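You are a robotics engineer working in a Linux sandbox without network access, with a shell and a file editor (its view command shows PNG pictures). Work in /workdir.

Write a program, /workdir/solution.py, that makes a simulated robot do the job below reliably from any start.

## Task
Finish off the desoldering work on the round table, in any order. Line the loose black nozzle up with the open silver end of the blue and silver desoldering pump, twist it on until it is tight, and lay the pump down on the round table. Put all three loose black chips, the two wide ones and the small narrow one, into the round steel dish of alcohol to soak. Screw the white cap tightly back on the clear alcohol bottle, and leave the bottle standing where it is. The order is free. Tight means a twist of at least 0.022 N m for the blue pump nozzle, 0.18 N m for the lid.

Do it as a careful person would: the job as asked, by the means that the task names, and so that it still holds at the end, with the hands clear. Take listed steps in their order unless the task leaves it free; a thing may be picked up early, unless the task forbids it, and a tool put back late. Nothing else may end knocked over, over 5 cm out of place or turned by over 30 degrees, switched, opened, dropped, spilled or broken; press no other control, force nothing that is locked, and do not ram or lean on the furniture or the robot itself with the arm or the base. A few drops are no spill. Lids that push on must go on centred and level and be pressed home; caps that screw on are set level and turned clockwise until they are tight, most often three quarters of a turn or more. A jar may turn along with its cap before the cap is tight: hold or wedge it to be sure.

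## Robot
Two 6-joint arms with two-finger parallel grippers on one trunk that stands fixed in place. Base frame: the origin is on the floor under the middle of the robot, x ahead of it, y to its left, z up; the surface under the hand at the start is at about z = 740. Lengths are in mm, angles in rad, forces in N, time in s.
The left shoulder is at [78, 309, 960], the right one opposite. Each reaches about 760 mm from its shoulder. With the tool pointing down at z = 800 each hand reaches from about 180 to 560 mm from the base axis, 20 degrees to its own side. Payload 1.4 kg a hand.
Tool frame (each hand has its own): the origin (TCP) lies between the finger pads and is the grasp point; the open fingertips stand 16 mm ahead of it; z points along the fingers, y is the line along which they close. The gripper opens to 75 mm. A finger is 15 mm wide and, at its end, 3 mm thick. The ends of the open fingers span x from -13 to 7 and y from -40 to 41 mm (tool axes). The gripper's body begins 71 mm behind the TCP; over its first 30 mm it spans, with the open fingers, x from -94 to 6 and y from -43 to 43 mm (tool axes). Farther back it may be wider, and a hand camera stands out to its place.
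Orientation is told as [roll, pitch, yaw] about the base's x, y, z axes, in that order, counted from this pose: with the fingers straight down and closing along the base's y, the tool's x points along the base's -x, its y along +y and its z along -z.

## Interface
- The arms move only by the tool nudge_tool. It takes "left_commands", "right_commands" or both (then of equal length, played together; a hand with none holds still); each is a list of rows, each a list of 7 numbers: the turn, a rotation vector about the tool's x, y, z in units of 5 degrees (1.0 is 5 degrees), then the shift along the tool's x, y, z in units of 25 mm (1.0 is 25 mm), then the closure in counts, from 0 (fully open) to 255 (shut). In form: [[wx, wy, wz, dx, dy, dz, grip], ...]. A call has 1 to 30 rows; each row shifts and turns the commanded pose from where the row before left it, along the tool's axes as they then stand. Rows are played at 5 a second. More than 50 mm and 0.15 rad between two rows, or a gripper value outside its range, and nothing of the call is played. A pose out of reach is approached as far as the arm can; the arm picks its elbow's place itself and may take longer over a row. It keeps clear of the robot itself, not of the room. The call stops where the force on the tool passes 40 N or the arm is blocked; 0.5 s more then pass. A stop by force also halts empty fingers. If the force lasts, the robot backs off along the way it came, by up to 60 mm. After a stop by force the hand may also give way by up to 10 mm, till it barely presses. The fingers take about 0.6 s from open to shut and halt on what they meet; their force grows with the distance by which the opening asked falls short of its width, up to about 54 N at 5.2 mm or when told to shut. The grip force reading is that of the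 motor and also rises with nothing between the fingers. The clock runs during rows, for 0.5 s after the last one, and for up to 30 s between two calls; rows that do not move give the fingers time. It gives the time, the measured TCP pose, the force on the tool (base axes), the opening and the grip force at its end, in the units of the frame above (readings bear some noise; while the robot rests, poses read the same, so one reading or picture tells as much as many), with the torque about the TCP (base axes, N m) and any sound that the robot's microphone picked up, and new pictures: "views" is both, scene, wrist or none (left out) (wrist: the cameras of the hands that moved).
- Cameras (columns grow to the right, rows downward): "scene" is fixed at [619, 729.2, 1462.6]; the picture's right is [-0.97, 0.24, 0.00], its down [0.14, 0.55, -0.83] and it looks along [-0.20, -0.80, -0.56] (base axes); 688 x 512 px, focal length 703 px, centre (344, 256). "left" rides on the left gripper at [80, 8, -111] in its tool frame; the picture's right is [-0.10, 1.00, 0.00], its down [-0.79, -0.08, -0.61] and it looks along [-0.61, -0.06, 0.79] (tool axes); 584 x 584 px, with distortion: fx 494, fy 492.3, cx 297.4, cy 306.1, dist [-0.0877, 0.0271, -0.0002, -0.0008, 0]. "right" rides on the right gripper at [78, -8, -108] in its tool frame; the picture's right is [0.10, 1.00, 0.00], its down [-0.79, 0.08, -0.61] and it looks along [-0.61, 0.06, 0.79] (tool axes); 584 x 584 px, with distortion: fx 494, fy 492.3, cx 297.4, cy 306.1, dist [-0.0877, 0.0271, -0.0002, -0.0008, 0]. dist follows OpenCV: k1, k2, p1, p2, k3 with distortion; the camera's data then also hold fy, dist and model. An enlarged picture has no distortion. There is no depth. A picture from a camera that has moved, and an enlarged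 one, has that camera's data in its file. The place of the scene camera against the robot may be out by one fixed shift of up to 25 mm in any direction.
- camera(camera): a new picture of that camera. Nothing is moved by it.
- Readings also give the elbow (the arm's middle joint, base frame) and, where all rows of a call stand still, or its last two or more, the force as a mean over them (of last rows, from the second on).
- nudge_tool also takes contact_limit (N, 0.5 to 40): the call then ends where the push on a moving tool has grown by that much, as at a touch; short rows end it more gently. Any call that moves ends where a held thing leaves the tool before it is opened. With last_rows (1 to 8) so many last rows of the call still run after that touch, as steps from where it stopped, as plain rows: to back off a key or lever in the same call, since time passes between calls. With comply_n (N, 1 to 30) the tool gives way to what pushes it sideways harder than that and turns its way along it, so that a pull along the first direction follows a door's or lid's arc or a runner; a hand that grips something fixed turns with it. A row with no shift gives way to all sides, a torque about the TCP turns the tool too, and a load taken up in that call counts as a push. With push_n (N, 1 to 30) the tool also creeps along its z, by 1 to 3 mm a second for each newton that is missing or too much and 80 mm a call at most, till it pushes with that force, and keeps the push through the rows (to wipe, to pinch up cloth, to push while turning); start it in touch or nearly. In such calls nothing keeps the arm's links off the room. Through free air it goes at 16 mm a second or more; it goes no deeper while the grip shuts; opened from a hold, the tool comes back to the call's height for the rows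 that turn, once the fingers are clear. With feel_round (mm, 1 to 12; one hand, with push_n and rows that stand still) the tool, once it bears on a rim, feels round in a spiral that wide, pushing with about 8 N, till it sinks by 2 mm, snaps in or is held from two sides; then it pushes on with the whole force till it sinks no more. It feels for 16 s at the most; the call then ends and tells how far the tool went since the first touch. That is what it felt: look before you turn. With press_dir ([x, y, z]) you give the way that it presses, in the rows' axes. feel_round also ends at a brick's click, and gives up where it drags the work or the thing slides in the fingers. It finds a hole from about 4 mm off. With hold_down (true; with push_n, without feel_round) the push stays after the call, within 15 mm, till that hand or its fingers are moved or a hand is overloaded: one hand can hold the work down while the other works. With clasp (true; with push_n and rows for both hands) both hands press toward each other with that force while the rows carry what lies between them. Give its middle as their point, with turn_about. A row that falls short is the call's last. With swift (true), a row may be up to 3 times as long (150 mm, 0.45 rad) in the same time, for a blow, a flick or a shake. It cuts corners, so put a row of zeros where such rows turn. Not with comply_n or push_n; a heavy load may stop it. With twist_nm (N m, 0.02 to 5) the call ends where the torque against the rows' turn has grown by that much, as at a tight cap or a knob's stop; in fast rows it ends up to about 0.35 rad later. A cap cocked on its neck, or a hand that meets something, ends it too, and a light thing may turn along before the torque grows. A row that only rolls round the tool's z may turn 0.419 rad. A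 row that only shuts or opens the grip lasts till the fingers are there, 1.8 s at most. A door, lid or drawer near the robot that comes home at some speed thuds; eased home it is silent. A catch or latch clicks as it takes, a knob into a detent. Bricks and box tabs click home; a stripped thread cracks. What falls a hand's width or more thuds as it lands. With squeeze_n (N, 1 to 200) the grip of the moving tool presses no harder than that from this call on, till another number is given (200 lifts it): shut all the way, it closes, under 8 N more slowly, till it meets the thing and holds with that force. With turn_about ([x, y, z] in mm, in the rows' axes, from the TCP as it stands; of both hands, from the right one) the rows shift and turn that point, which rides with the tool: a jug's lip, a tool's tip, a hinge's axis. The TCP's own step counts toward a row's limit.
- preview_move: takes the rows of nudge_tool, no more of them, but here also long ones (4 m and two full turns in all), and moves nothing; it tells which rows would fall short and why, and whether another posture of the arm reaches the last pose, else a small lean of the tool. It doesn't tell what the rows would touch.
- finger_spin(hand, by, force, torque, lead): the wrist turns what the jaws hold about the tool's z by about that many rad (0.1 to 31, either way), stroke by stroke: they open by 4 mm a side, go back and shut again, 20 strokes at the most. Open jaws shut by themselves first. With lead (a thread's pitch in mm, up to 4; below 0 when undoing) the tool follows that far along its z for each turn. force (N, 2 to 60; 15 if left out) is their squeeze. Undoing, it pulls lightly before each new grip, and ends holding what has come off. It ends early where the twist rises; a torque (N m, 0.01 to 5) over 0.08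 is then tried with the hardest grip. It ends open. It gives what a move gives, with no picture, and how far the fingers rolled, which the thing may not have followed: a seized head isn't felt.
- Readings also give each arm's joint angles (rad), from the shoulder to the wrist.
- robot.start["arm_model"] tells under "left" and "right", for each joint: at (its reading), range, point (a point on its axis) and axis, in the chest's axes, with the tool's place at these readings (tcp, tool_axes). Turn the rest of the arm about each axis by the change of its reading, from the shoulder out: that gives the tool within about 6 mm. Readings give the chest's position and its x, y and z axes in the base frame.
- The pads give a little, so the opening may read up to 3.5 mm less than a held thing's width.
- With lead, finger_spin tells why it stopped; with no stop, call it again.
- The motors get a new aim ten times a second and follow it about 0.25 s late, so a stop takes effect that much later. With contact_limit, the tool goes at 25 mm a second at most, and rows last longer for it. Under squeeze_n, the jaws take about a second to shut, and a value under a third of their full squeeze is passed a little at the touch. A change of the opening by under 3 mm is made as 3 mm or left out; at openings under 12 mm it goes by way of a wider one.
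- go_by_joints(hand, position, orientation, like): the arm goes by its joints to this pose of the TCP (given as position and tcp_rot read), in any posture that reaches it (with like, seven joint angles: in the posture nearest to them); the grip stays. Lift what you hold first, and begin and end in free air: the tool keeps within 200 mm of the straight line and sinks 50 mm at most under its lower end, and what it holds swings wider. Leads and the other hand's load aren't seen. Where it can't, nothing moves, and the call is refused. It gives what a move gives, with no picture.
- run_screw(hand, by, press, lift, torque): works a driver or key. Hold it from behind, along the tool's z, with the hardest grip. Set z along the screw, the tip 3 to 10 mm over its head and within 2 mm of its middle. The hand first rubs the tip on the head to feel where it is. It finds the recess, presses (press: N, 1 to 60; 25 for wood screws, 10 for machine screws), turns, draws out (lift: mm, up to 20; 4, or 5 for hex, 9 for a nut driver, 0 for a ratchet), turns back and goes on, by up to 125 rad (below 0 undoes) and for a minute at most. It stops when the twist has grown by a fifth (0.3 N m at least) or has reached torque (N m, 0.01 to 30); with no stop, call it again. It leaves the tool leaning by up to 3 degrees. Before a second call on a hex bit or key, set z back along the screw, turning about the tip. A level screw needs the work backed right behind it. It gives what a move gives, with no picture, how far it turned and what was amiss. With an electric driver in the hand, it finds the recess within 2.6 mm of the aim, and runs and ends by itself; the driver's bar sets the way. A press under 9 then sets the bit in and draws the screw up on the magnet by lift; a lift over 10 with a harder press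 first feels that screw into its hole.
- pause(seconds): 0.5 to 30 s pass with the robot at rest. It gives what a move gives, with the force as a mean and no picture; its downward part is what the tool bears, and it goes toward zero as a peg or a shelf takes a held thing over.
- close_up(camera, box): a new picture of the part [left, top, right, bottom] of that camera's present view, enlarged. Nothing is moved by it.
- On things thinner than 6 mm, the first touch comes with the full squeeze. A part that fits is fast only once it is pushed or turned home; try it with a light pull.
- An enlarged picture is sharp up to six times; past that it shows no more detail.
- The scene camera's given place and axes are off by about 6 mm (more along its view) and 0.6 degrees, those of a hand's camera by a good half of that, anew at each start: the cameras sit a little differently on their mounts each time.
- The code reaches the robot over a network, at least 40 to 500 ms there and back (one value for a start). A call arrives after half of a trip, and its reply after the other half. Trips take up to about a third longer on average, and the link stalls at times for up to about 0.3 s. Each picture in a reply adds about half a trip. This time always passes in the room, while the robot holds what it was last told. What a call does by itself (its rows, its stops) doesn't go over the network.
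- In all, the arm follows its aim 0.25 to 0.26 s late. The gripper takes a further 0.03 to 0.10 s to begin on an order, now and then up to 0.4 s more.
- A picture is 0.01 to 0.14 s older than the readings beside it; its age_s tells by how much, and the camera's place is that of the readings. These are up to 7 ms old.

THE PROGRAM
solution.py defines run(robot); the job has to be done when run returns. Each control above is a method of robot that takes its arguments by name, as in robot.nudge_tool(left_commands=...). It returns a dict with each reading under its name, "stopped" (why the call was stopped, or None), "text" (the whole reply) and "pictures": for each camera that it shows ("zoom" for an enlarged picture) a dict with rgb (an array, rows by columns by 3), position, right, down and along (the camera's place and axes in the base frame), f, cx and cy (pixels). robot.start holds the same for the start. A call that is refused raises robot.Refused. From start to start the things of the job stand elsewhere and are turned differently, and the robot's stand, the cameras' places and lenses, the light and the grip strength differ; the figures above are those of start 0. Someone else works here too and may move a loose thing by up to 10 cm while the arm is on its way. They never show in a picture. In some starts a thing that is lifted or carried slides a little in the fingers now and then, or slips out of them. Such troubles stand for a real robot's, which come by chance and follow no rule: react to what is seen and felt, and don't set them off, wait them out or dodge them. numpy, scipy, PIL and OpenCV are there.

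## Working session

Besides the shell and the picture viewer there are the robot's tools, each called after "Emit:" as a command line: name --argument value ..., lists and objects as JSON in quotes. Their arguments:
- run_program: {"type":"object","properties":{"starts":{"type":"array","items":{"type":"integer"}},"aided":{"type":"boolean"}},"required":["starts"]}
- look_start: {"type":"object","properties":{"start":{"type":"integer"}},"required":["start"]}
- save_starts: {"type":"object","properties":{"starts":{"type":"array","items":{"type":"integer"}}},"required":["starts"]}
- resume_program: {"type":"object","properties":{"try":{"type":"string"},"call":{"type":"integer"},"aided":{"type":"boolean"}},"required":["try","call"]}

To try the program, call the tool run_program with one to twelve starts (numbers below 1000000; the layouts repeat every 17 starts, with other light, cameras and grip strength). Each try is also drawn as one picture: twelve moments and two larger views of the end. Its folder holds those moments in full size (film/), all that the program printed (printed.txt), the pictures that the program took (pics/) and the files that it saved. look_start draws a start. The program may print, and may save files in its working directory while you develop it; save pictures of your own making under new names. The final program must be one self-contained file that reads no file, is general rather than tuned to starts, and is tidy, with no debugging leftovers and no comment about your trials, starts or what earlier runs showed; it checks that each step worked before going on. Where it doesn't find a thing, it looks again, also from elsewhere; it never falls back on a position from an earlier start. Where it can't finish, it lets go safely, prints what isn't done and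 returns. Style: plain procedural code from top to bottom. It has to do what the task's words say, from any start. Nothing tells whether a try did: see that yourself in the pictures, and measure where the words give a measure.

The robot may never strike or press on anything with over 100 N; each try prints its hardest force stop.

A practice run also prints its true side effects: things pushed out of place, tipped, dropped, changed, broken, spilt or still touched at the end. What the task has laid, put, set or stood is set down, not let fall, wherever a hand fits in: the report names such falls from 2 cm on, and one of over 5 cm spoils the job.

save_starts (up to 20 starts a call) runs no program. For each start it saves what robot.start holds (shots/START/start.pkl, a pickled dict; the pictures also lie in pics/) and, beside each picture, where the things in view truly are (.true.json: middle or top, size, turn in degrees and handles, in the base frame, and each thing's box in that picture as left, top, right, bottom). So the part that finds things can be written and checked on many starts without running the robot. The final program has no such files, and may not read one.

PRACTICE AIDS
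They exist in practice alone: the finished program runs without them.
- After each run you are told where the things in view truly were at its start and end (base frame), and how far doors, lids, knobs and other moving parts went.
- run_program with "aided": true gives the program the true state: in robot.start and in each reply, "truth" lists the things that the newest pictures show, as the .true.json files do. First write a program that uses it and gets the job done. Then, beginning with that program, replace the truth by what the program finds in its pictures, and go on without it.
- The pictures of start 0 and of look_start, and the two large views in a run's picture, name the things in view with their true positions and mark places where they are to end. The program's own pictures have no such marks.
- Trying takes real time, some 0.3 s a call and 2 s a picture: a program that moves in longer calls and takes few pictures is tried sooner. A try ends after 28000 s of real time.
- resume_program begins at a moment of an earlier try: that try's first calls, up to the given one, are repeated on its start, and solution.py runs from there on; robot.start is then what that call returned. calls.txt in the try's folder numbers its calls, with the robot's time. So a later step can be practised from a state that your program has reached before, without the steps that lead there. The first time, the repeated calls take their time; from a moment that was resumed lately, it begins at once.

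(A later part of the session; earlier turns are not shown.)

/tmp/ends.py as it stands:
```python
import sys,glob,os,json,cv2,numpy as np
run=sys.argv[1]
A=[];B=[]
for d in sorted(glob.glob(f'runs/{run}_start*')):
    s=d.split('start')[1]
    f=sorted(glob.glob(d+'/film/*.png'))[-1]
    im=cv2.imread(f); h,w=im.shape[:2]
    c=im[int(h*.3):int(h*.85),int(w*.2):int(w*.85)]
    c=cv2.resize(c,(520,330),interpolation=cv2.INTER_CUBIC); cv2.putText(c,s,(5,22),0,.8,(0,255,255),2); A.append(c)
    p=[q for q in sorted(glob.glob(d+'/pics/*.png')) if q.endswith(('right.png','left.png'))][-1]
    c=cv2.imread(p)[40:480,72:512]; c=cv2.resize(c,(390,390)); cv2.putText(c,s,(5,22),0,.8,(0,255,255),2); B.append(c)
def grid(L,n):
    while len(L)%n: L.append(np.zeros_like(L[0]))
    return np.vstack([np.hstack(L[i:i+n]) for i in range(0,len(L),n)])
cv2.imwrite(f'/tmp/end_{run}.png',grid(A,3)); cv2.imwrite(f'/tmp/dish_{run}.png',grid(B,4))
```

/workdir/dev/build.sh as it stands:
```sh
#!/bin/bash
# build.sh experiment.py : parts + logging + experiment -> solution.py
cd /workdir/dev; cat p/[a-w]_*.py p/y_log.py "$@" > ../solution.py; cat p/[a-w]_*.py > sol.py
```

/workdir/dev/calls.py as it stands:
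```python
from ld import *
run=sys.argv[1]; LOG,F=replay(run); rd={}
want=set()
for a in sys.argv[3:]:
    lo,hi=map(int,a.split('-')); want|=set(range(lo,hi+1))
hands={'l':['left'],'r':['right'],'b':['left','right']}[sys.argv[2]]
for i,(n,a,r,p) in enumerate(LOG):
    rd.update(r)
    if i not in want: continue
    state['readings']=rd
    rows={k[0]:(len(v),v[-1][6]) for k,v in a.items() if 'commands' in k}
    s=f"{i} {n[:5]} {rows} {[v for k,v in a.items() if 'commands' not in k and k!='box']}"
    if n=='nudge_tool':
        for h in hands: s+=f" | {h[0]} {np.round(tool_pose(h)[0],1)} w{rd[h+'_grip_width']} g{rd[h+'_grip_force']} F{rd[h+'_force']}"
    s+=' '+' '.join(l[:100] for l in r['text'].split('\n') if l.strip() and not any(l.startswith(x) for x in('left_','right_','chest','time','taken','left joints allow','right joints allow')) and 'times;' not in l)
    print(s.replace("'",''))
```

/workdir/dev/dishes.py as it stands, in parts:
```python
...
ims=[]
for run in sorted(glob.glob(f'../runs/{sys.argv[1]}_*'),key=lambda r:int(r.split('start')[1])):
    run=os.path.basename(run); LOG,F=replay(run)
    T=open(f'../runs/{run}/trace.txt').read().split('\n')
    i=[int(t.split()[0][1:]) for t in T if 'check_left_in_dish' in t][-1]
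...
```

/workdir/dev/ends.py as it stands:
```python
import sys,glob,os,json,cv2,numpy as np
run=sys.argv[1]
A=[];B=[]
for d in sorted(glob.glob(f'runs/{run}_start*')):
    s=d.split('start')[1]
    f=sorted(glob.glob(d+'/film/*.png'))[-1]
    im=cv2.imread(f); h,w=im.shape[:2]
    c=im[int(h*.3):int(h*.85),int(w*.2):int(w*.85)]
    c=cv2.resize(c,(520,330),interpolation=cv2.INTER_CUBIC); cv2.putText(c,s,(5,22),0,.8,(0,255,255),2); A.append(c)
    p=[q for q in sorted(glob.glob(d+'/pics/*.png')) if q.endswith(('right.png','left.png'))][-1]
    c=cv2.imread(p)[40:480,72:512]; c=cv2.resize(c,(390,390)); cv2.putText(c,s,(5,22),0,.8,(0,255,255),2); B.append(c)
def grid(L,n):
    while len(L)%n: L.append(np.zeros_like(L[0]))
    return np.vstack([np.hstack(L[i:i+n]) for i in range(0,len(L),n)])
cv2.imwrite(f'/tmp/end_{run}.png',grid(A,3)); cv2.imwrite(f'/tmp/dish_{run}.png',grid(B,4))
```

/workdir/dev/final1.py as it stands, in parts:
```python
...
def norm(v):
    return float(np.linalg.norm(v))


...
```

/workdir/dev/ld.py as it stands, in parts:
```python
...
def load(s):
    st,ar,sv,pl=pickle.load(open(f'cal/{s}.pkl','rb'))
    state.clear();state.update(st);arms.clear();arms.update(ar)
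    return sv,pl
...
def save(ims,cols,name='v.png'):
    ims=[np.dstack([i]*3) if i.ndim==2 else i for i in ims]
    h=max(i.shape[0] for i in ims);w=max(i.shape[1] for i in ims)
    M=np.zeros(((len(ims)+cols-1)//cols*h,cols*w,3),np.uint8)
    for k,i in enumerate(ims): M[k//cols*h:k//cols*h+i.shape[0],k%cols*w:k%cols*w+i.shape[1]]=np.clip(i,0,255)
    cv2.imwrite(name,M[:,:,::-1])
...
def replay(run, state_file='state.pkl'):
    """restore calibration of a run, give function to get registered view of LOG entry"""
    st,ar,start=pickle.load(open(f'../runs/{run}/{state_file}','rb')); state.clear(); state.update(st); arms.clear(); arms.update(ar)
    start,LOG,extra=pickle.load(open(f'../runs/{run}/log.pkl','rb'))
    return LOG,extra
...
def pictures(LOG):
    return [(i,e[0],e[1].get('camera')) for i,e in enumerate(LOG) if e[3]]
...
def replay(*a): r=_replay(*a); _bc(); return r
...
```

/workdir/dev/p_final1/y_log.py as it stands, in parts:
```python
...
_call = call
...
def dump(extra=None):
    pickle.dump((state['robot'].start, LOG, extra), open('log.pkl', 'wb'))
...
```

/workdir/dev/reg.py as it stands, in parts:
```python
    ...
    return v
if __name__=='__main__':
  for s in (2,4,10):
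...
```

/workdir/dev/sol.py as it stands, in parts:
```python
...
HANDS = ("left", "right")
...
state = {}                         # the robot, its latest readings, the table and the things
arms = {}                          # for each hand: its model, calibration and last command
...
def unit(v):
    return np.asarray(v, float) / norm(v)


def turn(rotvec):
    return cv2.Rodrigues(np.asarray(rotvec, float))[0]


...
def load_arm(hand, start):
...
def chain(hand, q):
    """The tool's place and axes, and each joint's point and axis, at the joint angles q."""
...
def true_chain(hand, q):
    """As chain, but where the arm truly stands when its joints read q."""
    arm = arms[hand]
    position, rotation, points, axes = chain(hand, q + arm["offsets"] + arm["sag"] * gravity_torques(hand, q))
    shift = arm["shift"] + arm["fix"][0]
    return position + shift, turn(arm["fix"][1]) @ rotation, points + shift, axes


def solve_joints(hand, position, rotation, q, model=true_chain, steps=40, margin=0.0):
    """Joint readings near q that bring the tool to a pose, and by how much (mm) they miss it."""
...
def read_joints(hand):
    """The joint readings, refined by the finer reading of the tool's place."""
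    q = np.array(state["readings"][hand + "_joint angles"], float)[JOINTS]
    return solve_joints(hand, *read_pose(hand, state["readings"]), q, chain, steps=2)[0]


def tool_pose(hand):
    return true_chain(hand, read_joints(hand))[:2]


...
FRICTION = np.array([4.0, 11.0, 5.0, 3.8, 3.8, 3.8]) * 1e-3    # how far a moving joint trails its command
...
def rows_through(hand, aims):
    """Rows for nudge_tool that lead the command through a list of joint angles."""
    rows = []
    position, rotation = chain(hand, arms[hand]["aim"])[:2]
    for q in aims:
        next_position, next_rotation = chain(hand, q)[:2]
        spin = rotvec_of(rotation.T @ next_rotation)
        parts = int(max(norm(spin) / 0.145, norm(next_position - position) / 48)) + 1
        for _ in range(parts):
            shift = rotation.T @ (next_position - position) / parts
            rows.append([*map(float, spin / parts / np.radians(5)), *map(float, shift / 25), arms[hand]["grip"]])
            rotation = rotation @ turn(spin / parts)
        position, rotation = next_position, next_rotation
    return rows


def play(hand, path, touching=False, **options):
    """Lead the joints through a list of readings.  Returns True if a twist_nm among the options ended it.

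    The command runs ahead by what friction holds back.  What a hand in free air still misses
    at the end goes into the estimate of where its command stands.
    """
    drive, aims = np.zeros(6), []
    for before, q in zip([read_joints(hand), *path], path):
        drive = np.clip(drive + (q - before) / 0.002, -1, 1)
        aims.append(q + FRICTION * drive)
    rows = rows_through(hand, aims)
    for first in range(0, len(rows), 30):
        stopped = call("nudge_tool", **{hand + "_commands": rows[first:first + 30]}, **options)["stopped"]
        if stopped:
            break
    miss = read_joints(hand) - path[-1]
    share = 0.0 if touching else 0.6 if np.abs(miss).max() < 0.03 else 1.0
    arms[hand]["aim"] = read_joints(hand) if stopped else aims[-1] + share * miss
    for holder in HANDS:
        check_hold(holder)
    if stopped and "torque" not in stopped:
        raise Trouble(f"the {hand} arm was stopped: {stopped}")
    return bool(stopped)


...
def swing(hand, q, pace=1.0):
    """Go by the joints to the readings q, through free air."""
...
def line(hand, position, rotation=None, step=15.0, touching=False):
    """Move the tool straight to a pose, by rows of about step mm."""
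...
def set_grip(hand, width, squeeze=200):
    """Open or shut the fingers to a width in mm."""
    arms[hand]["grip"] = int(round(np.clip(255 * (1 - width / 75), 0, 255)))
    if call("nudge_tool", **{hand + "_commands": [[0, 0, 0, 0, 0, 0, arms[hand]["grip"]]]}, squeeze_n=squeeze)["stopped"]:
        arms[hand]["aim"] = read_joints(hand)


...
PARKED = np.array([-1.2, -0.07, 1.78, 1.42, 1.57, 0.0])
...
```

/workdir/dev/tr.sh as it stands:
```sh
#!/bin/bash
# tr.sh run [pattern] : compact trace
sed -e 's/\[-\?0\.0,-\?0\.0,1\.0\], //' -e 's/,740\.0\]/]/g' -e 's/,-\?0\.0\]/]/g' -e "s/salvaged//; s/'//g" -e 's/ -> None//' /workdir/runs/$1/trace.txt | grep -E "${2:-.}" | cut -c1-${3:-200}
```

```bash
cd /workdir; cp dev/final1.py solution.py
for s in 332 313 335 217 314 316 321 309 307 322; do echo "== $s"; dev/tr.sh 042_start$s 'ARRIVAL|MISSED|RAISED|SOUND' 260; done; python3 dev/ends.py 042
```

```text
== 332
[86 163.5] ARRIVAL right [2.6,2.0,11.0] 8 [attempt, close_bottle, tighten_cap, settle] [0.72, 1.13, 0.73, 0.65, 0.47, -0.95] [-3.2, -3.2, -0.6]
[284 609.6] pick_up RAISED Trouble(the wide chip is not where it was)
== 313
[136 213.1] ARRIVAL right [-1.8,-2.4,-7.4] 8 [attempt, close_bottle, tighten_cap, settle] [0.56, 1.22, 0.65, 0.74, 0.52, -0.92] [0.7, 1.2, 0.1]
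[396 758.2] ARRIVAL left [3.0,-1.2,5.0] 8 [close_bottle, tighten_cap, hold_bottle, settle] [0.02, 1.17, 1.11, 1.15, 0.62, 1.19] [-7.9, -1.2, 3.1]
== 335
[386 613.3] MISSED narrow chip 19.0 0.0
[386 613.3] pick_up RAISED Trouble(the fingers missed the narrow chip)
== 217
[129 202.4] ARRIVAL right [2.1,-0.2,5.6] 8 [attempt, close_bottle, tighten_cap, settle] [0.78, 1.31, 0.65, -0.1, 0.89, -0.25] [-4.5, -3.9, -1.3]
[147 224.5] ARRIVAL right [2.6,-0.0,4.3] 8 [attempt, close_bottle, tighten_cap, settle] [0.79, 1.3, 0.66, -0.12, 0.89, -0.24] [4.1, 3.1, -1.3]
[148 225.3] ARRIVAL right [-3.2,-0.4,-8.8] 8 [attempt, close_bottle, tighten_cap, settle] [0.79, 1.31, 0.69, -0.13, 0.89, -0.24] [-6.4, -6.1, 0.0]
[335 636.1] ARRIVAL left [-3.6,0.2,-6.3] 8 [attempt, soak_wide_chip, soak_chip, settle] [0.55, 1.2, 0.73, 0.77, 1.59, 1.03] [-9.4, 5.9, -0.1]
[433 789.8] ARRIVAL right [0.2,-2.4,-4.7] 8 [attempt, close_bottle, tighten_cap, settle] [0.78, 1.32, 0.67, -0.12, 0.89, -0.24] [4.3, 4.0, -3.0]
[452 814.3] ARRIVAL right [1.9,0.3,6.1] 8 [attempt, close_bottle, tighten_cap, settle] [0.78, 1.31, 0.67, -0.13, 0.89, -0.24] [-8.6, -7.9, 0.2]
== 314
== 316
[371 560.7] pick_up RAISED Trouble(the wide chip is not where it was)
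[444 710.8] ARRIVAL right [2.1,1.5,9.5] 8 [attempt, soak_wide_chip, soak_chip, settle] [0.54, 1.23, 0.5, 1.28, 1.59, -1.61] [-2.0, -0.9, 0.3]
[497 827.4] ARRIVAL right [2.8,1.5,6.9] 8 [attempt, soak_wide_chip, soak_chip, settle] [0.54, 1.23, 0.51, 1.26, 1.59, -1.61] [5.3, 2.9, -0.2]
== 321
== 309
== 307
== 322
[300 482.0] ARRIVAL right [5.6,0.6,4.3] 8 [soak_chip, g, pick_up, settle] [0.05, 1.0, 1.19, 0.83, 1.72, 0.96] [5.9, 0.0, -1.3]
[303 486.4] MISSED wide chip 31.0 0.0
[303 486.4] pick_up RAISED Trouble(the fingers missed the wide chip)
```

View /tmp/dish_042.png

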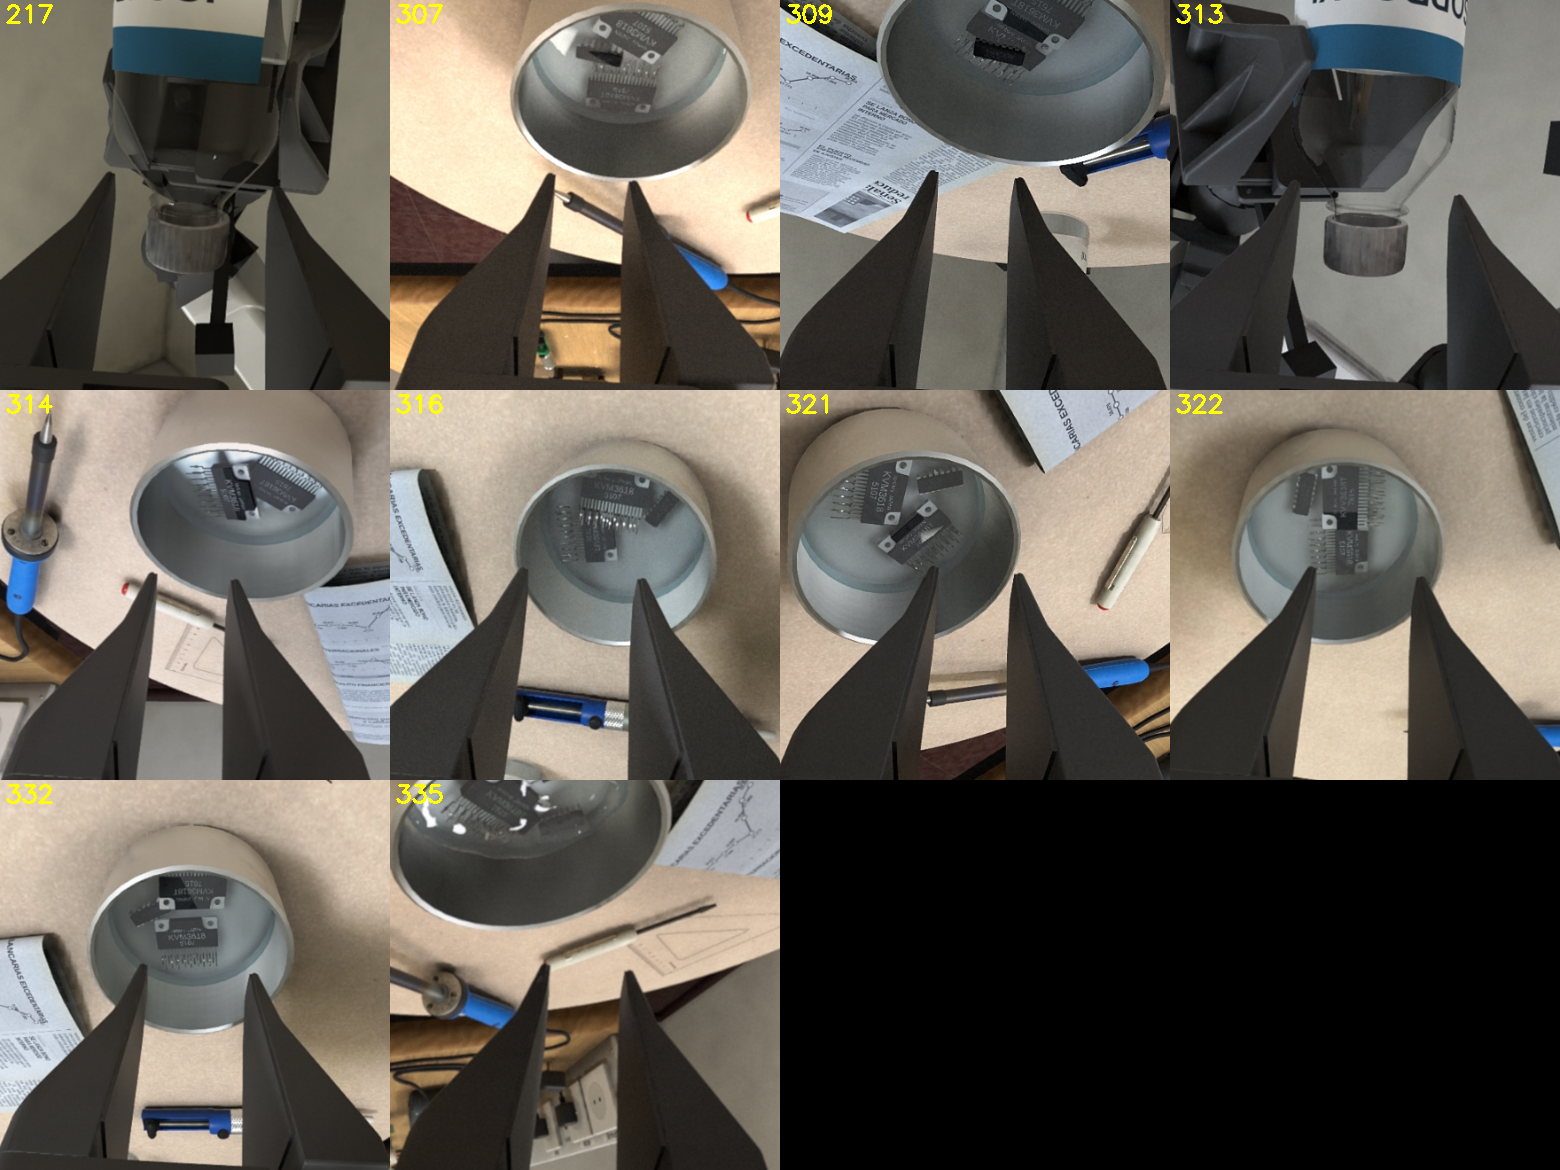

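```bash
cd /workdir/dev; cat ld.py | head -60; python3 calls.py 042_start332 r 79-86 | cut -c1-150; python3 calls.py 042_start217 r 141-148 | cut -c1-150; python3 calls.py 042_start316 r 436-444 | cut -c1-150; python3 calls.py 042_start322 r 292-303 | cut -c1-150;  python3 calls.py 042_start335 r 374-386 | cut -c1-150
```

```text
from sol import *
import sol,pickle,json,sys,time,os,glob
np.set_printoptions(precision=2,suppress=True,linewidth=200)
def load(s):
    st,ar,sv,pl=pickle.load(open(f'cal/{s}.pkl','rb'))
    state.clear();state.update(st);arms.clear();arms.update(ar)
    return sv,pl
def truth(s):
    return {t['name']:t for t in json.load(open(f'../shots/{s%17}/pics/000_scene.true.json'))['things']}
STARTS=sorted(int(f[4:-4]) for f in glob.glob('cal/*.pkl'))
def save(ims,cols,name='v.png'):
    ims=[np.dstack([i]*3) if i.ndim==2 else i for i in ims]
    h=max(i.shape[0] for i in ims);w=max(i.shape[1] for i in ims)
    M=np.zeros(((len(ims)+cols-1)//cols*h,cols*w,3),np.uint8)
    for k,i in enumerate(ims): M[k//cols*h:k//cols*h+i.shape[0],k%cols*w:k%cols*w+i.shape[1]]=np.clip(i,0,255)
    cv2.imwrite(name,M[:,:,::-1])
def loadp(s):
    sv,pl=load(s)
    a,b=[prepare(v) for v in sv[1:]],[prepare(dict(v,width=75)) for v in pl]
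    state['table']=find_rings(a+b,[(0,283)],state['table'],45,2.0)[0]
    return a,b
def replay(run, state_file='state.pkl'):
    """restore calibration of a run, give function to get registered view of LOG entry"""
    st,ar,start=pickle.load(open(f'../runs/{run}/{state_file}','rb')); state.clear(); state.update(st); arms.clear(); arms.update(ar)
    start,LOG,extra=pickle.load(open(f'../runs/{run}/log.pkl','rb'))
    return LOG,extra
def logview(LOG,i,hand):
    name,a,r,pics=LOG[i]
    rd={}
    for e in LOG[:i+1]: rd.update(e[2])
    state['readings']=rd
    v=make_view(list(pics.values())[0])
    if hand=='scene': return dict(v,C=state['scene']['C'],R=state['scene']['R'])
    arms[hand]['fix']=(np.zeros(3),np.zeros(3))
    return dict(v,**camera_pose(hand,*tool_pose(hand)),hand=hand,q=read_joints(hand),width=opening(hand))
def pictures(LOG):
    return [(i,e[0],e[1].get('camera')) for i,e in enumerate(LOG) if e[3]]
def draw(v,origin,axis,shape,scale=1,reach=None,gain=1):
    im=cv2.resize(np.clip(v['rgb']*float(gain),0,255).astype(np.uint8),None,fx=scale,fy=scale,interpolation=cv2.INTER_CUBIC)
    P,D=outline(v,origin,axis,shape)
    for p in project(v,P): cv2.circle(im,tuple(int(c) for c in np.round(((p+.5)*scale-.5)*16)),16,(255,0,0),-1,cv2.LINE_AA,4)
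    if reach:
        for p in find_edges(v,P,D,reach)[0]: cv2.circle(im,tuple(int(c) for c in np.round(((p+.5)*scale-.5)*16)),12,(0,255,0),-1,cv2.LINE_AA,4)
    return im
def toned(v):
    t=(v['rgb']/np.percentile(v['rgb'].reshape(-1,3),70,axis=0)).astype(np.float32); return dict(v,tone=t,free=np.ones(t.shape[:2],np.float32))
SETS=sorted(os.path.basename(f)[:-4] for f in glob.glob('set/*.pkl'))
def loadset(name):
    s,st,ar,views=pickle.load(open(f'set/{name}.pkl','rb')); state.clear(); state.update(st); arms.clear(); arms.update(ar)
    return s,[prepare(v) for v in views]
def loadviews(run,name='views.pkl'):
    st,ar,views=pickle.load(open(f'../runs/{run}/{name}','rb')); state.clear(); state.update(st); arms.clear(); arms.update(ar)
    return [prepare(v) for v in views]
def crop(v,point,reach,size=150):
    p=project(v,np.array(point,float)); half=reach*v['K'][0,0]/norm(point-v['C'])
    if not(0<p[0]<v['rgb'].shape[1] and 0<p[1]<v['rgb'].shape[0]): return None
    M=np.array([[size/2/half,0,size/2-p[0]*size/2/half],[0,size/2/half,size/2-p[1]*size/2/half]])
    return cv2.warpAffine(v['rgb'],M,(size,size),flags=cv2.INTER_CUBIC)
_loadset,_loadviews,_replay,_loadp=loadset,loadviews,replay,loadp
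def _bc(): state.setdefault('bare',[])
79 close {} [right] 
80 nudge {r: (6, 68)} [] | r [420.  180.2 876.8] w54.9 g0.1 F[-11.7, -8.8, -0.2] 
81 camer {} [right] 
82 close {} [right] 
83 nudge {r: (1, 68)} [] | r [418.8 183.4 872. ] w54.9 g0.1 F[11.6, 7.8, -1.3] 
84 nudge {r: (1, 68)} [] | r [418.3 182.3 871.8] w54.9 g0.1 F[1.3, 1.1, -2.0] 
85 nudge {r: (1, 68)} [] | r [421.3 185.4 887.1] w54.9 g0.0 F[-3.2, -3.2, -0.6] 
86 nudge {l: (1, 31)} [200] | r [421.3 185.4 887.2] w54.9 g0.1 F[-2.3, -1.7, -0.3] 
141 nudge {r: (1, 68)} [] | r [488.3 271.8 867.3] w54.8 g0.0 F[12.3, 12.4, -2.5] 
142 camer {} [right] 
143 close {} [right] 
144 nudge {r: (1, 68)} [] | r [493.  272.9 878.1] w54.8 g0.1 F[-12.1, -12.2, 2.5] 
145 nudge {r: (1, 68)} [] | r [488.1 272.1 867.1] w54.8 g0.0 F[-10.1, -10.9, 1.1] 
146 nudge {r: (1, 68)} [] | r [492.6 272.7 876. ] w54.8 g0.1 F[4.1, 3.1, -1.3] 
147 nudge {r: (1, 68)} [] | r [486.8 272.4 862.9] w54.8 g0.1 F[-6.4, -6.1, 0.0] 
148 nudge {l: (1, 30)} [200] | r [486.8 272.8 864.4] w54.8 g0.1 F[-3.5, -4.2, -0.5] 
436 nudge {r: (5, 255)} [] | r [ 437.7 -104.4  773.9] w30.0 g16.0 F[0.8, 1.3, -2.0] 
437 nudge {r: (4, 255)} [] | r [ 436.9 -104.6  819.3] w30.0 g16.1 F[-0.1, -0.9, -1.8] 
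438 nudge {r: (30, 255)} [] | r [462.4 -84.2 835.7] w30.0 g15.9 F[-7.6, -4.3, -0.2] 
439 nudge {r: (26, 255)} [] | r [553.4 -39.2 836.8] w30.0 g16.2 F[-4.8, -2.9, -1.9] 
440 camer {} [right] 
441 nudge {r: (2, 255)} [] | r [559.4 -34.8 828.3] w30.0 g16.0 F[-10.4, -6.2, -0.6] 
442 nudge {r: (1, 255)} [] | r [552.7 -38.9 814.9] w30.0 g16.1 F[9.0, 5.7, -0.5] 
443 nudge {r: (2, 255)} [] | r [558.3 -34.2 834.3] w30.0 g15.9 F[-2.0, -0.9, 0.3] 
444 nudge {r: (30, 255)} [] | r [453.7 -81.2 827.9] w30.0 g15.9 F[0.9, 0.5, -1.2] 
292 nudge {r: (2, 105)} [] | r [ 538.1 -254.4  787.8] w43.7 g0.1 F[-6.7, -0.8, 1.5] 
293 nudge {r: (4, 105)} [] | r [ 539.4 -254.   765. ] w43.7 g0.1 F[-1.7, -1.2, 2.3] 
294 camer {} [right] 
295 nudge {r: (1, 105)} [] | r [ 539.5 -255.2  760. ] w43.7 g0.1 F[-0.6, 0.5, 0.2] 
296 nudge {r: (1, 105)} [] | r [ 539.9 -252.9  760.1] w43.7 g0.0 F[10.3, 0.9, -2.7] 
297 nudge {r: (1, 105)} [] | r [ 538.5 -254.5  759.5] w43.7 g0.0 F[6.0, 0.4, -0.2] 
298 nudge {r: (1, 105)} [] | r [ 537.3 -254.   760.3] w43.7 g0.1 F[-3.9, 0.1, 0.0] 
299 nudge {r: (1, 105)} [] | r [ 545.5 -253.6  765.7] w43.7 g0.1 F[5.9, 0.0, -1.3] 
300 nudge {r: (1, 105)} [] | r [ 540.3 -254.3  761. ] w43.7 g0.0 F[3.1, 1.0, -0.5] 
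301 nudge {r: (2, 105)} [] | r [ 539.4 -253.6  759.5] w43.7 g0.2 F[-5.8, 0.3, 1.6] 
302 nudge {r: (1, 255)} [20] | r [ 541.2 -253.2  757.6] w0.0 g0.1 F[-2.1, -0.9, 0.2] 
303 nudge {r: (1, 204)} [200] | r [ 541.3 -253.5  757.6] w15.1 g0.0 F[-1.7, 0.3, 0.5] 
374 nudge {r: (28, 203)} [] | r [ 140.1 -504.9 1010.3] w15.4 g0.1 F[3.9, -4.5, 2.9] 
375 nudge {r: (1, 0)} [200] | r [ 139.9 -505.1 1010.4] w75.0 g0.0 F[0.1, 0.4, 0.8] 
376 nudge {r: (17, 0)} [] | r [ 385.9 -133.1  816.8] w75.0 g0.2 F[-3.7, -3.4, 1.6] 
377 nudge {r: (1, 146)} [200] | r [ 386.2 -133.   815.4] w32.1 g0.1 F[-0.4, -1.7, -0.5] 
378 camer {} [right] 
379 nudge {r: (2, 146)} [] | r [ 390.4 -136.1  789. ] w32.1 g0.0 F[-0.4, 0.7, 3.1] 
380 nudge {r: (1, 146)} [] | r [ 388.9 -134.9  785.1] w32.1 g0.0 F[-0.7, -1.8, 2.8] 
381 nudge {r: (3, 146)} [] | r [ 391.1 -138.5  765.7] w32.1 g0.0 F[0.1, 1.3, 2.0] 
382 camer {} [right] 
383 nudge {r: (1, 146)} [] | r [ 391.3 -138.1  759.8] w32.1 g0.0 F[-1.6, 0.3, 2.4] 
384 nudge {r: (2, 146)} [] | r [ 391.3 -138.4  756.5] w32.3 g0.5 F[0.2, 0.6, 2.1] 
385 nudge {r: (1, 255)} [20] | r [ 392.1 -138.1  756.7] w0.0 g40.0 F[0.1, 1.1, 1.2] 
386 nudge {r: (1, 204)} [200] | r [ 392.6 -137.8  756.7] w15.0 g0.0 F[0.5, 0.3, 1.8] 
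```

```bash
cd /workdir/dev; cat > t97.py <<'E'
from ld import *
def moves(run):
    LOG,F=replay(run); start=pickle.load(open(f'../runs/{run}/log.pkl','rb'))[0]; rd=dict(start); out={h:[] for h in HANDS}
    for i,(n,a,r,p) in enumerate(LOG):
        state['readings']=rd
        before={h:read_joints(h) for h in HANDS}
        rd.update(r)
        if n!='nudge_tool': continue
        for h in HANDS:
            rows=a.get(h+'_commands')
            if rows is None: continue
            P,R=chain(h,before[h])[:2]
            for w in rows: P=P+R@(25*np.array(w[3:6])); R=R@turn(np.radians(5)*np.array(w[:3]))
            dc=solve_joints(h,P,R,read_joints(h),chain)[0]-before[h]
            out[h].append((i,len(rows),dc,read_joints(h)-before[h],read_joints(h),'squeeze_n' in a or bool(r.get('stopped'))))
    return out
if __name__=='__main__':
  for run in sorted(glob.glob(f'../runs/{sys.argv[1]}_*')):
    run=os.path.basename(run); M=moves(run); s=run[9:]
    for h in HANDS:
        est=[]
        for j in range(6):
            v=[]
            for a,b in zip(M[h],M[h][1:]):
                if a[5] or b[5] or b[1]>2: continue
                if a[3][j]*b[3][j]<0 and min(abs(a[3][j]),abs(b[3][j]))>0.003: v.append((b[2][j]-b[3][j])*np.sign(b[3][j])/2*1000)
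            est.append(f"{np.median(v):5.1f}±{np.std(v):3.1f}({len(v):2d})" if v else '      -      ')
        s+=f" {h[0]} "+' '.join(est)+'\n   '
    print(s.rstrip())
E
python3 t97.py 042
python3 - <<'E'
import sys; sys.path.insert(0,'.')
from ld import *
ims=[]
for run,idx in (('042_start322',None),('042_start335',None)):
    LOG,F=replay(run); T=open(f'../runs/{run}/trace.txt').read().split('\n')
    i=[int(t.split()[0][1:]) for t in T if 'MISSED' in t][0]
    for j in [p[0] for p in pictures(LOG) if p[0]<i][-2:]:
        ims.append(list(LOG[j][3].values())[0]['rgb'][100:420,140:460])
save(ims,4,'/tmp/miss.png')
E
```

```text
217 l   1.8±0.5(15)   6.0±2.1( 3)   1.1±4.7(16)  -1.0±2.5(19)   1.6±0.6( 4)   1.3±1.0( 8)
    r   1.9±1.0(45)  10.2±5.3(22)  -0.2±4.7(34)   1.3±3.2(36)   1.6±1.4(21)   0.8±1.5(15)
307 l   1.5±0.0( 2)   4.3±0.0( 1)   2.4±0.9( 3)   0.4±4.0( 4)   2.0±0.7( 3)       -      
    r   2.2±0.9(25)   9.0±3.9(20)   4.0±5.2(27)   1.3±4.6(28)   1.6±1.8( 4)   2.1±1.9(16)
309 l   2.5±0.2( 3)  10.3±0.0( 1)   3.2±5.3( 7)   1.6±2.8( 6)   0.7±0.0( 1)   2.1±0.6( 6)
    r   2.2±1.1(19)  10.3±5.2(10)   4.6±4.5(16)   1.9±4.5(14)   1.6±1.3( 2)   1.5±1.8(14)
313 l   1.9±0.8(27)  10.6±4.0( 3)   5.0±4.1(15)   2.8±2.9(19)   0.8±0.0( 1)   2.0±1.0( 5)
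    r   2.1±0.7(21)   9.6±3.4(21)   3.0±8.7(26)   1.9±6.2(29)   1.6±0.6( 9)   2.3±0.8( 9)
314 l   2.4±0.2( 6)   7.9±4.7( 7)   1.3±4.5(16)  -0.0±2.8(12)   1.7±0.2( 5)   1.6±1.5( 5)
    r   2.1±0.9(19)  12.0±3.9(20)   2.0±5.4(25)   1.3±4.2(30)   2.1±0.9( 2)   2.1±0.7( 8)
316 l   2.1±0.8(34)   8.9±1.7( 2)   3.0±2.3(22)   0.9±2.4(38)   1.3±1.1(17)   1.8±1.1(14)
    r   2.0±1.4(13)   8.3±4.2(12)   5.4±6.9(19)   3.5±5.7(21)   0.7±2.8( 5)   2.3±0.5( 7)
321 l   2.1±0.6(17)  10.7±0.0( 1)   2.6±2.8(13)   1.2±2.3(10)   2.0±1.6( 6)   2.1±0.9( 6)
    r   2.2±0.7(23)  10.4±6.9(11)   3.7±6.8(16)   4.0±6.0(12)   3.0±1.9( 4)   2.8±2.0(11)
322 l   1.9±0.9(13)       -         0.9±3.7(13)   1.4±2.8(15)   1.9±0.8( 2)   1.1±0.7( 8)
    r   2.4±0.9(33)   7.2±5.6(18)   1.1±7.0(40)   0.1±5.6(33)   2.0±0.8( 9)   1.7±2.3( 8)
332 l   2.0±0.3( 7)   8.9±1.3( 6)   3.5±0.5( 2)   0.9±2.4( 6)   0.8±0.0( 1)       -      
    r   2.0±1.0(23)  10.5±2.8(14)   2.7±5.8(23)   1.4±4.3(22)   1.1±1.1( 8)   2.7±1.5( 6)
335 l   2.1±0.7(41)   3.5±3.0( 2)   2.2±3.1(29)   1.5±2.3(37)   2.0±1.2( 8)   1.3±1.4(13)
    r   2.2±1.1(25)  10.1±4.9(18)   3.3±4.9(25)   1.4±4.7(14)   2.2±0.8( 9)   1.0±1.7( 9)
```

View /tmp/miss.png

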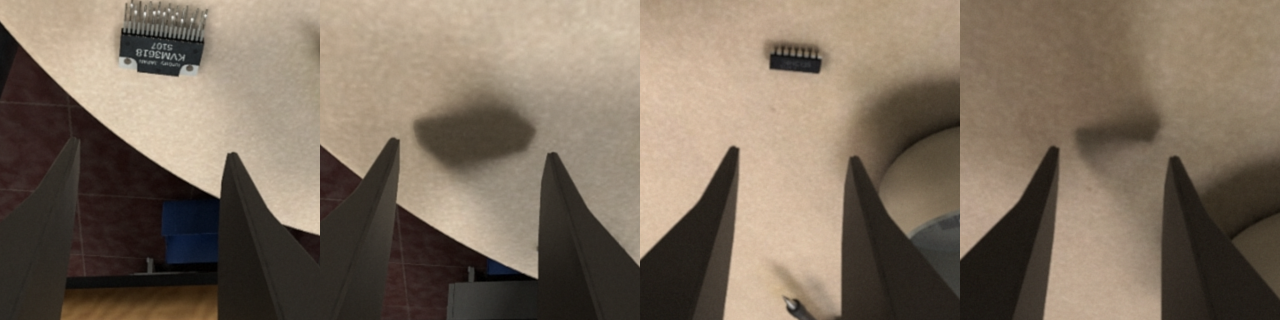

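```bash
cd /workdir/dev
cat > x27.py <<'E'
FB=np.array([2.2,10,3.2,1.8,1.8,2.0])*1e-3
VARIANTS={'A':(FRICTION,0.6,1),'B':(FB,0.6,1),'C':(FB,0.3,1),'D':(FB*[1,.7,.8,1,1,1],0.5,1),'E':(FRICTION,0.6,4),'F':(FB,0.5,4)}
def correct(hand,position,rotation,F,share,n):
    q0=read_joints(hand); q=solve_joints(hand,position,rotation,q0)[0]
    drive=np.clip((q-q0)/0.002,-1,1); aim=q+F*drive; a0=arms[hand]['aim']
    rows=rows_through(hand,list(np.linspace(a0,aim,n+1)[1:]))
    state['readings'].update(_call('nudge_tool',**{hand+'_commands':rows}))
    miss=read_joints(hand)-q
    arms[hand]['aim']=aim+share*miss
    return q-q0,aim-a0,miss,tool_pose(hand)[0]-position
def run(robot):
    state.update(robot=robot,readings=dict(robot.start)); rng=np.random.default_rng(1); out=[]
    for h in HANDS: load_arm(h,robot.start)
    hand='right'
    swing('left',PARKED)
    for k,q in enumerate([[0,.6,1.3,.9,1.57,0],[0,.85,1.19,.83,1.72,.96],[0,1.15,.5,1.28,1.59,-1.61],[0,1.08,.73,.65,.47,-.95],[0,1.28,.67,-.12,.89,-.24]]):
        q=np.array(q,float); q[0]=-0.1
        swing(hand,q-[0,.2,0,0,0,0]); swing(hand,q); P,R=true_chain(hand,q)[:2]
        for t in range(5):
            for name,v in VARIANTS.items():
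                p=P+rng.uniform(-4,4,3)
                line(hand,p+25*unit(rng.normal(size=3)*[1,1,.3]+[-1,0,1]),R,8); line(hand,p,R,8); LOG.clear()
                e0=tool_pose(hand)[0]-p
                out.append((k,name,e0,[correct(hand,p,R,*v) for _ in range(5)]))
    pickle.dump(out,open('out.pkl','wb'))
E
./build.sh x27.py
```

```text
(no output)
```

Emit:
run_program --starts '[332,217,316,307]' --aided true

```text
start 332: the program ran to its end; ended at 1290 s after 1061 calls; force stops 0; side effects: none; picture: runs/043_start332/film.png
truly, at the start (base frame, mm): alcohol bottle middle [422.0, 192.0, 806.0], turned -84.0 degrees; salvaged KVM3618T driver chip middle [390.0, -37.0, 742.0], turned 1.0 degrees; wash dish middle [516.0, -64.0, 763.0], turned -45.0 degrees; salvaged KVM3618 driver chip middle [375.0, -107.0, 742.0], turned -79.0 degrees; logic chip middle [448.0, -23.0, 743.0], turned 6.0 degrees; blue desoldering pump middle [384.0, 56.0, 750.0], turned -52.0 degrees; round table top [530.0, 35.0, 740.0], turned -45.0 degrees; lid middle [290.0, 106.0, 748.0], turned -45.0 degrees; blue pump release button middle [395.0, 65.0, 761.0], slid to -0.0 (shut 0.0, open 2.0); blue pump plunger middle [434.0, 95.0, 753.0], slid to -0.0 (shut 0.0, open 26.0); blue pump nozzle middle [332.0, -49.0, 753.0], turned -45.0 degrees; newspaper middle [621.0, 135.0, 744.0], its own corners [[462.0, 112.0, 740.0], [489.0, 82.0, 740.0], [687.0, 262.0, 740.0], [661.0, 291.0, 740.0]], 57% lying open
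truly, at the end (base frame, mm): alcohol bottle middle [422.0, 192.0, 806.0], turned -84.0 degrees; salvaged KVM3618T driver chip middle [390.0, -37.0, 742.0], turned 1.0 degrees; wash dish middle [516.0, -64.0, 763.0], turned -45.0 degrees; salvaged KVM3618 driver chip middle [375.0, -107.0, 742.0], turned -79.0 degrees; logic chip middle [448.0, -23.0, 743.0], turned 6.0 degrees; blue desoldering pump middle [384.0, 56.0, 750.0], turned -52.0 degrees; round table top [530.0, 35.0, 740.0], turned -45.0 degrees; blue iron cord middle [753.0, -308.0, 744.0]; blue soldering iron middle [624.0, -161.0, 755.0], turned -97.0 degrees; red iron plug middle [1004.0, -266.0, 806.0], turned -45.0 degrees; flux tin lid middle [986.0, -392.0, 758.0], turned -45.0 degrees; iron outlet switch middle [1058.0, -309.0, 800.0], slid to 0.0 (shut 0.0, open 10.0); white pocket screwdriver middle [650.0, -39.0, 746.0], turned 174.0 degrees; set square middle [731.0, 3.0, 741.0], turned -45.0 degrees; fume fan cord middle [1076.0, -426.0, 750.0]; fume fan middle [1117.0, -552.0, 821.0], turned -45.0 degrees
truly, parts that move: blue pump release button slides from 0 (shut) to 2 (open) mm: -0 at the start, -0 to -0 on the way, -0 at the end; blue pump plunger slides from 0 (shut) to 26 (open) mm: -0 at the start, -0 to -0 on the way, -0 at the end; iron outlet switch slides from 0 (shut) to 10 (open) mm: 0 at the start, 0 to 0 on the way, 0 at the end

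start 217: the program ran to its end; ended at 1228 s after 1061 calls; force stops 0; side effects: none; picture: runs/043_start217/film.png
truly, at the start (base frame, mm): alcohol bottle middle [496.0, 277.0, 806.0], turned 62.0 degrees; salvaged KVM3618T driver chip middle [509.0, 41.0, 742.0], turned -158.0 degrees; wash dish middle [552.0, -28.0, 763.0], turned -45.0 degrees; salvaged KVM3618 driver chip middle [502.0, -129.0, 742.0], turned 48.0 degrees; logic chip middle [512.0, -86.0, 743.0], turned -45.0 degrees; blue desoldering pump middle [419.0, 92.0, 750.0], turned -52.0 degrees; round table top [566.0, 71.0, 740.0], turned -45.0 degrees; blue pump nozzle middle [368.0, -14.0, 753.0], turned -45.0 degrees; blue pump release button middle [430.0, 101.0, 761.0], slid to -0.0 (shut 0.0, open 2.0); lid middle [325.0, 142.0, 748.0], turned -45.0 degrees; blue pump plunger middle [469.0, 131.0, 753.0], slid to -0.0 (shut 0.0, open 26.0); blue soldering iron middle [659.0, -126.0, 755.0], turned -97.0 degrees; white pocket screwdriver middle [686.0, -4.0, 746.0], turned 174.0 degrees
truly, at the end (base frame, mm): alcohol bottle middle [496.0, 277.0, 806.0], turned 62.0 degrees; salvaged KVM3618T driver chip middle [509.0, 41.0, 742.0], turned -158.0 degrees; wash dish middle [552.0, -28.0, 763.0], turned -45.0 degrees; salvaged KVM3618 driver chip middle [502.0, -129.0, 742.0], turned 48.0 degrees; logic chip middle [512.0, -86.0, 743.0], turned -45.0 degrees; blue desoldering pump middle [419.0, 92.0, 750.0], turned -52.0 degrees; round table top [566.0, 71.0, 740.0], turned -45.0 degrees; blue iron plug middle [953.0, -214.0, 761.0], turned -52.0 degrees; blue soldering iron middle [659.0, -126.0, 755.0], turned -97.0 degrees; red iron plug middle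 [1040.0, -230.0, 806.0], turned -45.0 degrees; white pocket screwdriver middle [686.0, -4.0, 746.0], turned 174.0 degrees; iron outlet switch middle [1094.0, -273.0, 800.0], slid to 0.0 (shut 0.0, open 10.0); set square middle [766.0, 38.0, 741.0], turned -45.0 degrees
truly, parts that move: blue pump release button slides from 0 (shut) to 2 (open) mm: -0 at the start, -0 to -0 on the way, -0 at the end; blue pump plunger slides from 0 (shut) to 26 (open) mm: -0 at the start, -0 to -0 on the way, -0 at the end; iron outlet switch slides from 0 (shut) to 10 (open) mm: 0 at the start, 0 to 0 on the way, 0 at the end

start 316: the program ran to its end; ended at 1169 s after 1061 calls; force stops 0; side effects: none; picture: runs/043_start316/film.png
truly, at the start (base frame, mm): alcohol bottle middle [464.0, 187.0, 806.0], turned 113.0 degrees; salvaged KVM3618T driver chip middle [459.0, -117.0, 742.0], turned 94.0 degrees; wash dish middle [542.0, -50.0, 763.0], turned 130.0 degrees; salvaged KVM3618 driver chip middle [511.0, -172.0, 742.0], turned 9.0 degrees; logic chip middle [476.0, -22.0, 743.0], turned 21.0 degrees; blue desoldering pump middle [454.0, 56.0, 750.0], turned -52.0 degrees; round table top [601.0, 35.0, 740.0], turned -45.0 degrees; blue pump nozzle middle [403.0, -49.0, 753.0], turned -45.0 degrees; lid middle [361.0, 106.0, 748.0], turned -45.0 degrees; blue pump release button middle [466.0, 65.0, 761.0], slid to -0.0 (shut 0.0, open 2.0); blue pump plunger middle [505.0, 95.0, 753.0], slid to -0.0 (shut 0.0, open 26.0)
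truly, at the end (base frame, mm): alcohol bottle middle [464.0, 187.0, 806.0], turned 113.0 degrees; salvaged KVM3618T driver chip middle [459.0, -117.0, 742.0], turned 94.0 degrees; wash dish middle [542.0, -50.0, 763.0], turned 130.0 degrees; salvaged KVM3618 driver chip middle [511.0, -172.0, 742.0], turned 9.0 degrees; logic chip middle [476.0, -22.0, 743.0], turned 21.0 degrees; blue desoldering pump middle [454.0, 56.0, 750.0], turned -52.0 degrees; round table top [601.0, 35.0, 740.0], turned -45.0 degrees; blue iron cord middle [824.0, -308.0, 744.0]; blue soldering iron middle [694.0, -161.0, 755.0], turned -97.0 degrees; green pump plunger middle [779.0, -444.0, 753.0], slid to -0.0 (shut 0.0, open 26.0); red iron cord middle [943.0, -338.0, 751.0]; blue iron plug middle [989.0, -250.0, 761.0], turned -52.0 degrees; brass wool pot middle [983.0, -308.0, 758.0], turned -45.0 degrees; white pocket screwdriver middle [721.0, -39.0, 746.0], turned 174.0 degrees; red soldering iron middle [992.0, -454.0, 801.0], turned 45.0 degrees; green desoldering pump middle [822.0, -491.0, 750.0], turned 42.0 degrees
truly, parts that move: blue pump release button slides from 0 (shut) to 2 (open) mm: -0 at the start, -0 to -0 on the way, -0 at the end; blue pump plunger slides from 0 (shut) to 26 (open) mm: -0 at the start, -0 to -0 on the way, -0 at the end; green pump plunger slides from 0 (shut) to 26 (open) mm: -0 at the start, -0 to -0 on the way, -0 at the end

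start 307: the program ran to its end; ended at 1228 s after 1061 calls; force stops 0; side effects: none; picture: runs/043_start307/film.png
truly, at the start (base frame, mm): alcohol bottle middle [423.0, 144.0, 806.0], turned -93.0 degrees; salvaged KVM3618T driver chip middle [436.0, -72.0, 742.0], turned 137.0 degrees; wash dish middle [523.0, -94.0, 763.0], turned 147.0 degrees; salvaged KVM3618 driver chip middle [546.0, -265.0, 742.0], turned 69.0 degrees; logic chip middle [513.0, -216.0, 743.0], turned -60.0 degrees; blue desoldering pump middle [419.0, 21.0, 750.0], turned -52.0 degrees; round table top [566.0, 0.0, 740.0], turned -45.0 degrees; lid middle [325.0, 71.0, 748.0], turned -45.0 degrees; blue pump nozzle middle [368.0, -85.0, 753.0], turned -45.0 degrees; blue pump release button middle [430.0, 30.0, 761.0], slid to -0.0 (shut 0.0, open 2.0); blue pump plunger middle [469.0, 60.0, 753.0], slid to -0.0 (shut 0.0, open 26.0); newspaper middle [657.0, 100.0, 744.0], its own corners [[498.0, 76.0, 740.0], [524.0, 46.0, 740.0], [722.0, 227.0, 740.0], [697.0, 256.0, 740.0]], 57% lying open
truly, at the end (base frame, mm): alcohol bottle middle [423.0, 144.0, 806.0], turned -93.0 degrees; salvaged KVM3618T driver chip middle [436.0, -72.0, 742.0], turned 137.0 degrees; wash dish middle [523.0, -94.0, 763.0], turned 147.0 degrees; salvaged KVM3618 driver chip middle [546.0, -265.0, 742.0], turned 69.0 degrees; logic chip middle [513.0, -216.0, 743.0], turned -60.0 degrees; blue desoldering pump middle [419.0, 21.0, 750.0], turned -52.0 degrees; round table top [566.0, 0.0, 740.0], turned -45.0 degrees; blue soldering iron middle [659.0, -197.0, 755.0], turned -97.0 degrees; red iron cord middle [908.0, -373.0, 751.0]; brass wool pot middle [948.0,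 -343.0, 758.0], turned -45.0 degrees; white pocket screwdriver middle [686.0, -74.0, 746.0], turned 174.0 degrees; set square middle [766.0, -33.0, 741.0], turned -45.0 degrees; iron stand middle [962.0, -495.0, 779.0], turned -45.0 degrees; flux tin lid middle [1022.0, -427.0, 758.0], turned -45.0 degrees; flux tin middle [1022.0, -427.0, 749.0], turned -45.0 degrees; fume fan plug middle [1147.0, -408.0, 806.0], turned -45.0 degrees
truly, parts that move: blue pump release button slides from 0 (shut) to 2 (open) mm: -0 at the start, -0 to -0 on the way, -0 at the end; blue pump plunger slides from 0 (shut) to 26 (open) mm: -0 at the start, -0 to -0 on the way, -0 at the end
```

```bash
cd /workdir; cp dev/final1.py solution.py; cd dev; cat > t98.py <<'E'
import pickle,glob,sys,numpy as np
np.set_printoptions(precision=1,suppress=True,linewidth=200)
O=[o for f in sorted(glob.glob(f'../runs/{sys.argv[1]}_*/out.pkl')) for o in pickle.load(open(f,'rb'))]
names=sorted({o[1] for o in O})
for k in sorted({o[0] for o in O}):
    s=f'pose {k} e0 {np.sqrt(np.mean([o[2]@o[2] for o in O if o[0]==k])):.1f}'
    for n in names:
        E=np.array([[np.linalg.norm(c[3]) for c in o[3]] for o in O if o[0]==k and o[1]==n])
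        s+=f' | {n} rms{np.sqrt((E**2).mean()):.1f} max{E.max():4.1f} <1.2:{(E<1.2).mean():.2f}'
    print(s)
for n in names:
    C=[c for o in O if o[1]==n for c in o[3]]
    d=np.array([c[0] for c in C]); m=np.array([c[2] for c in C]); dr=np.clip(d/.002,-1,1)
    print(n,'overshoot',1000*(m*dr).sum(0)/(dr*dr).sum(0),'rms',1000*m.std(0), 'by step',np.sqrt(np.mean([[c[3]@c[3] for c in o[3]] for o in O if o[1]==n],0)))
E
python3 t98.py 043
```

```text
pose 0 e0 2.3 | A rms1.5 max 3.5 <1.2:0.46 | B rms1.3 max 2.8 <1.2:0.56 | C rms1.4 max 3.1 <1.2:0.55 | D rms1.3 max 3.3 <1.2:0.53 | E rms1.7 max 4.1 <1.2:0.42 | F rms1.2 max 2.7 <1.2:0.69
pose 1 e0 2.6 | A rms1.9 max 4.5 <1.2:0.32 | B rms1.7 max 3.9 <1.2:0.46 | C rms1.3 max 3.3 <1.2:0.61 | D rms1.7 max 3.6 <1.2:0.43 | E rms1.9 max 4.5 <1.2:0.32 | F rms1.4 max 4.3 <1.2:0.57
pose 2 e0 5.5 | A rms6.5 max25.2 <1.2:0.05 | B rms6.0 max18.6 <1.2:0.17 | C rms5.1 max17.2 <1.2:0.12 | D rms4.7 max13.9 <1.2:0.10 | E rms5.6 max25.0 <1.2:0.06 | F rms6.3 max16.6 <1.2:0.04
pose 3 e0 4.4 | A rms3.3 max 7.4 <1.2:0.07 | B rms2.9 max 9.0 <1.2:0.22 | C rms3.4 max11.3 <1.2:0.22 | D rms3.3 max 9.6 <1.2:0.23 | E rms3.6 max11.5 <1.2:0.09 | F rms3.0 max 7.8 <1.2:0.20
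pose 4 e0 5.8 | A rms4.7 max18.1 <1.2:0.06 | B rms4.2 max13.7 <1.2:0.11 | C rms3.5 max14.6 <1.2:0.24 | D rms4.7 max16.1 <1.2:0.16 | E rms4.3 max15.1 <1.2:0.10 | F rms4.1 max11.4 <1.2:0.24
A overshoot [2.  0.8 2.8 2.5 0.5 1.1] rms [ 1.9  6.7 11.8  9.1  2.3  2.8] by step [5.1 4.4 3.5 3.4 3.4]
B overshoot [ 0.8  0.7  1.3  1.1 -0.6 -0.2] rms [ 1.3  6.6 11.6  8.6  2.   2.7] by step [4.1 3.9 3.5 3.1 3.5]
C overshoot [ 0.4 -1.2 -2.5 -2.3 -1.3 -1. ] rms [ 1.2  5.7 12.1  8.7  2.   2.5] by step [3.5 3.2 3.6 3.2 2.8]
D overshoot [ 0.6 -1.4 -0.9 -0.5 -1.2 -0.6] rms [ 1.3  5.8 10.9  8.5  2.2  2.8] by step [3.8 3.8 3.1 3.1 3.4]
E overshoot [2.2 0.7 2.8 1.7 0.6 1.3] rms [ 2.   6.7 13.4 10.   2.1  3.2] by step [3.6 3.1 3.3 4.5 3.9]
F overshoot [ 0.9  1.  -0.1  0.3 -1.  -0.2] rms [ 1.2  6.7 11.8  9.1  2.1  2.6] by step [4.3 3.8 3.2 3.6 3.4]
```

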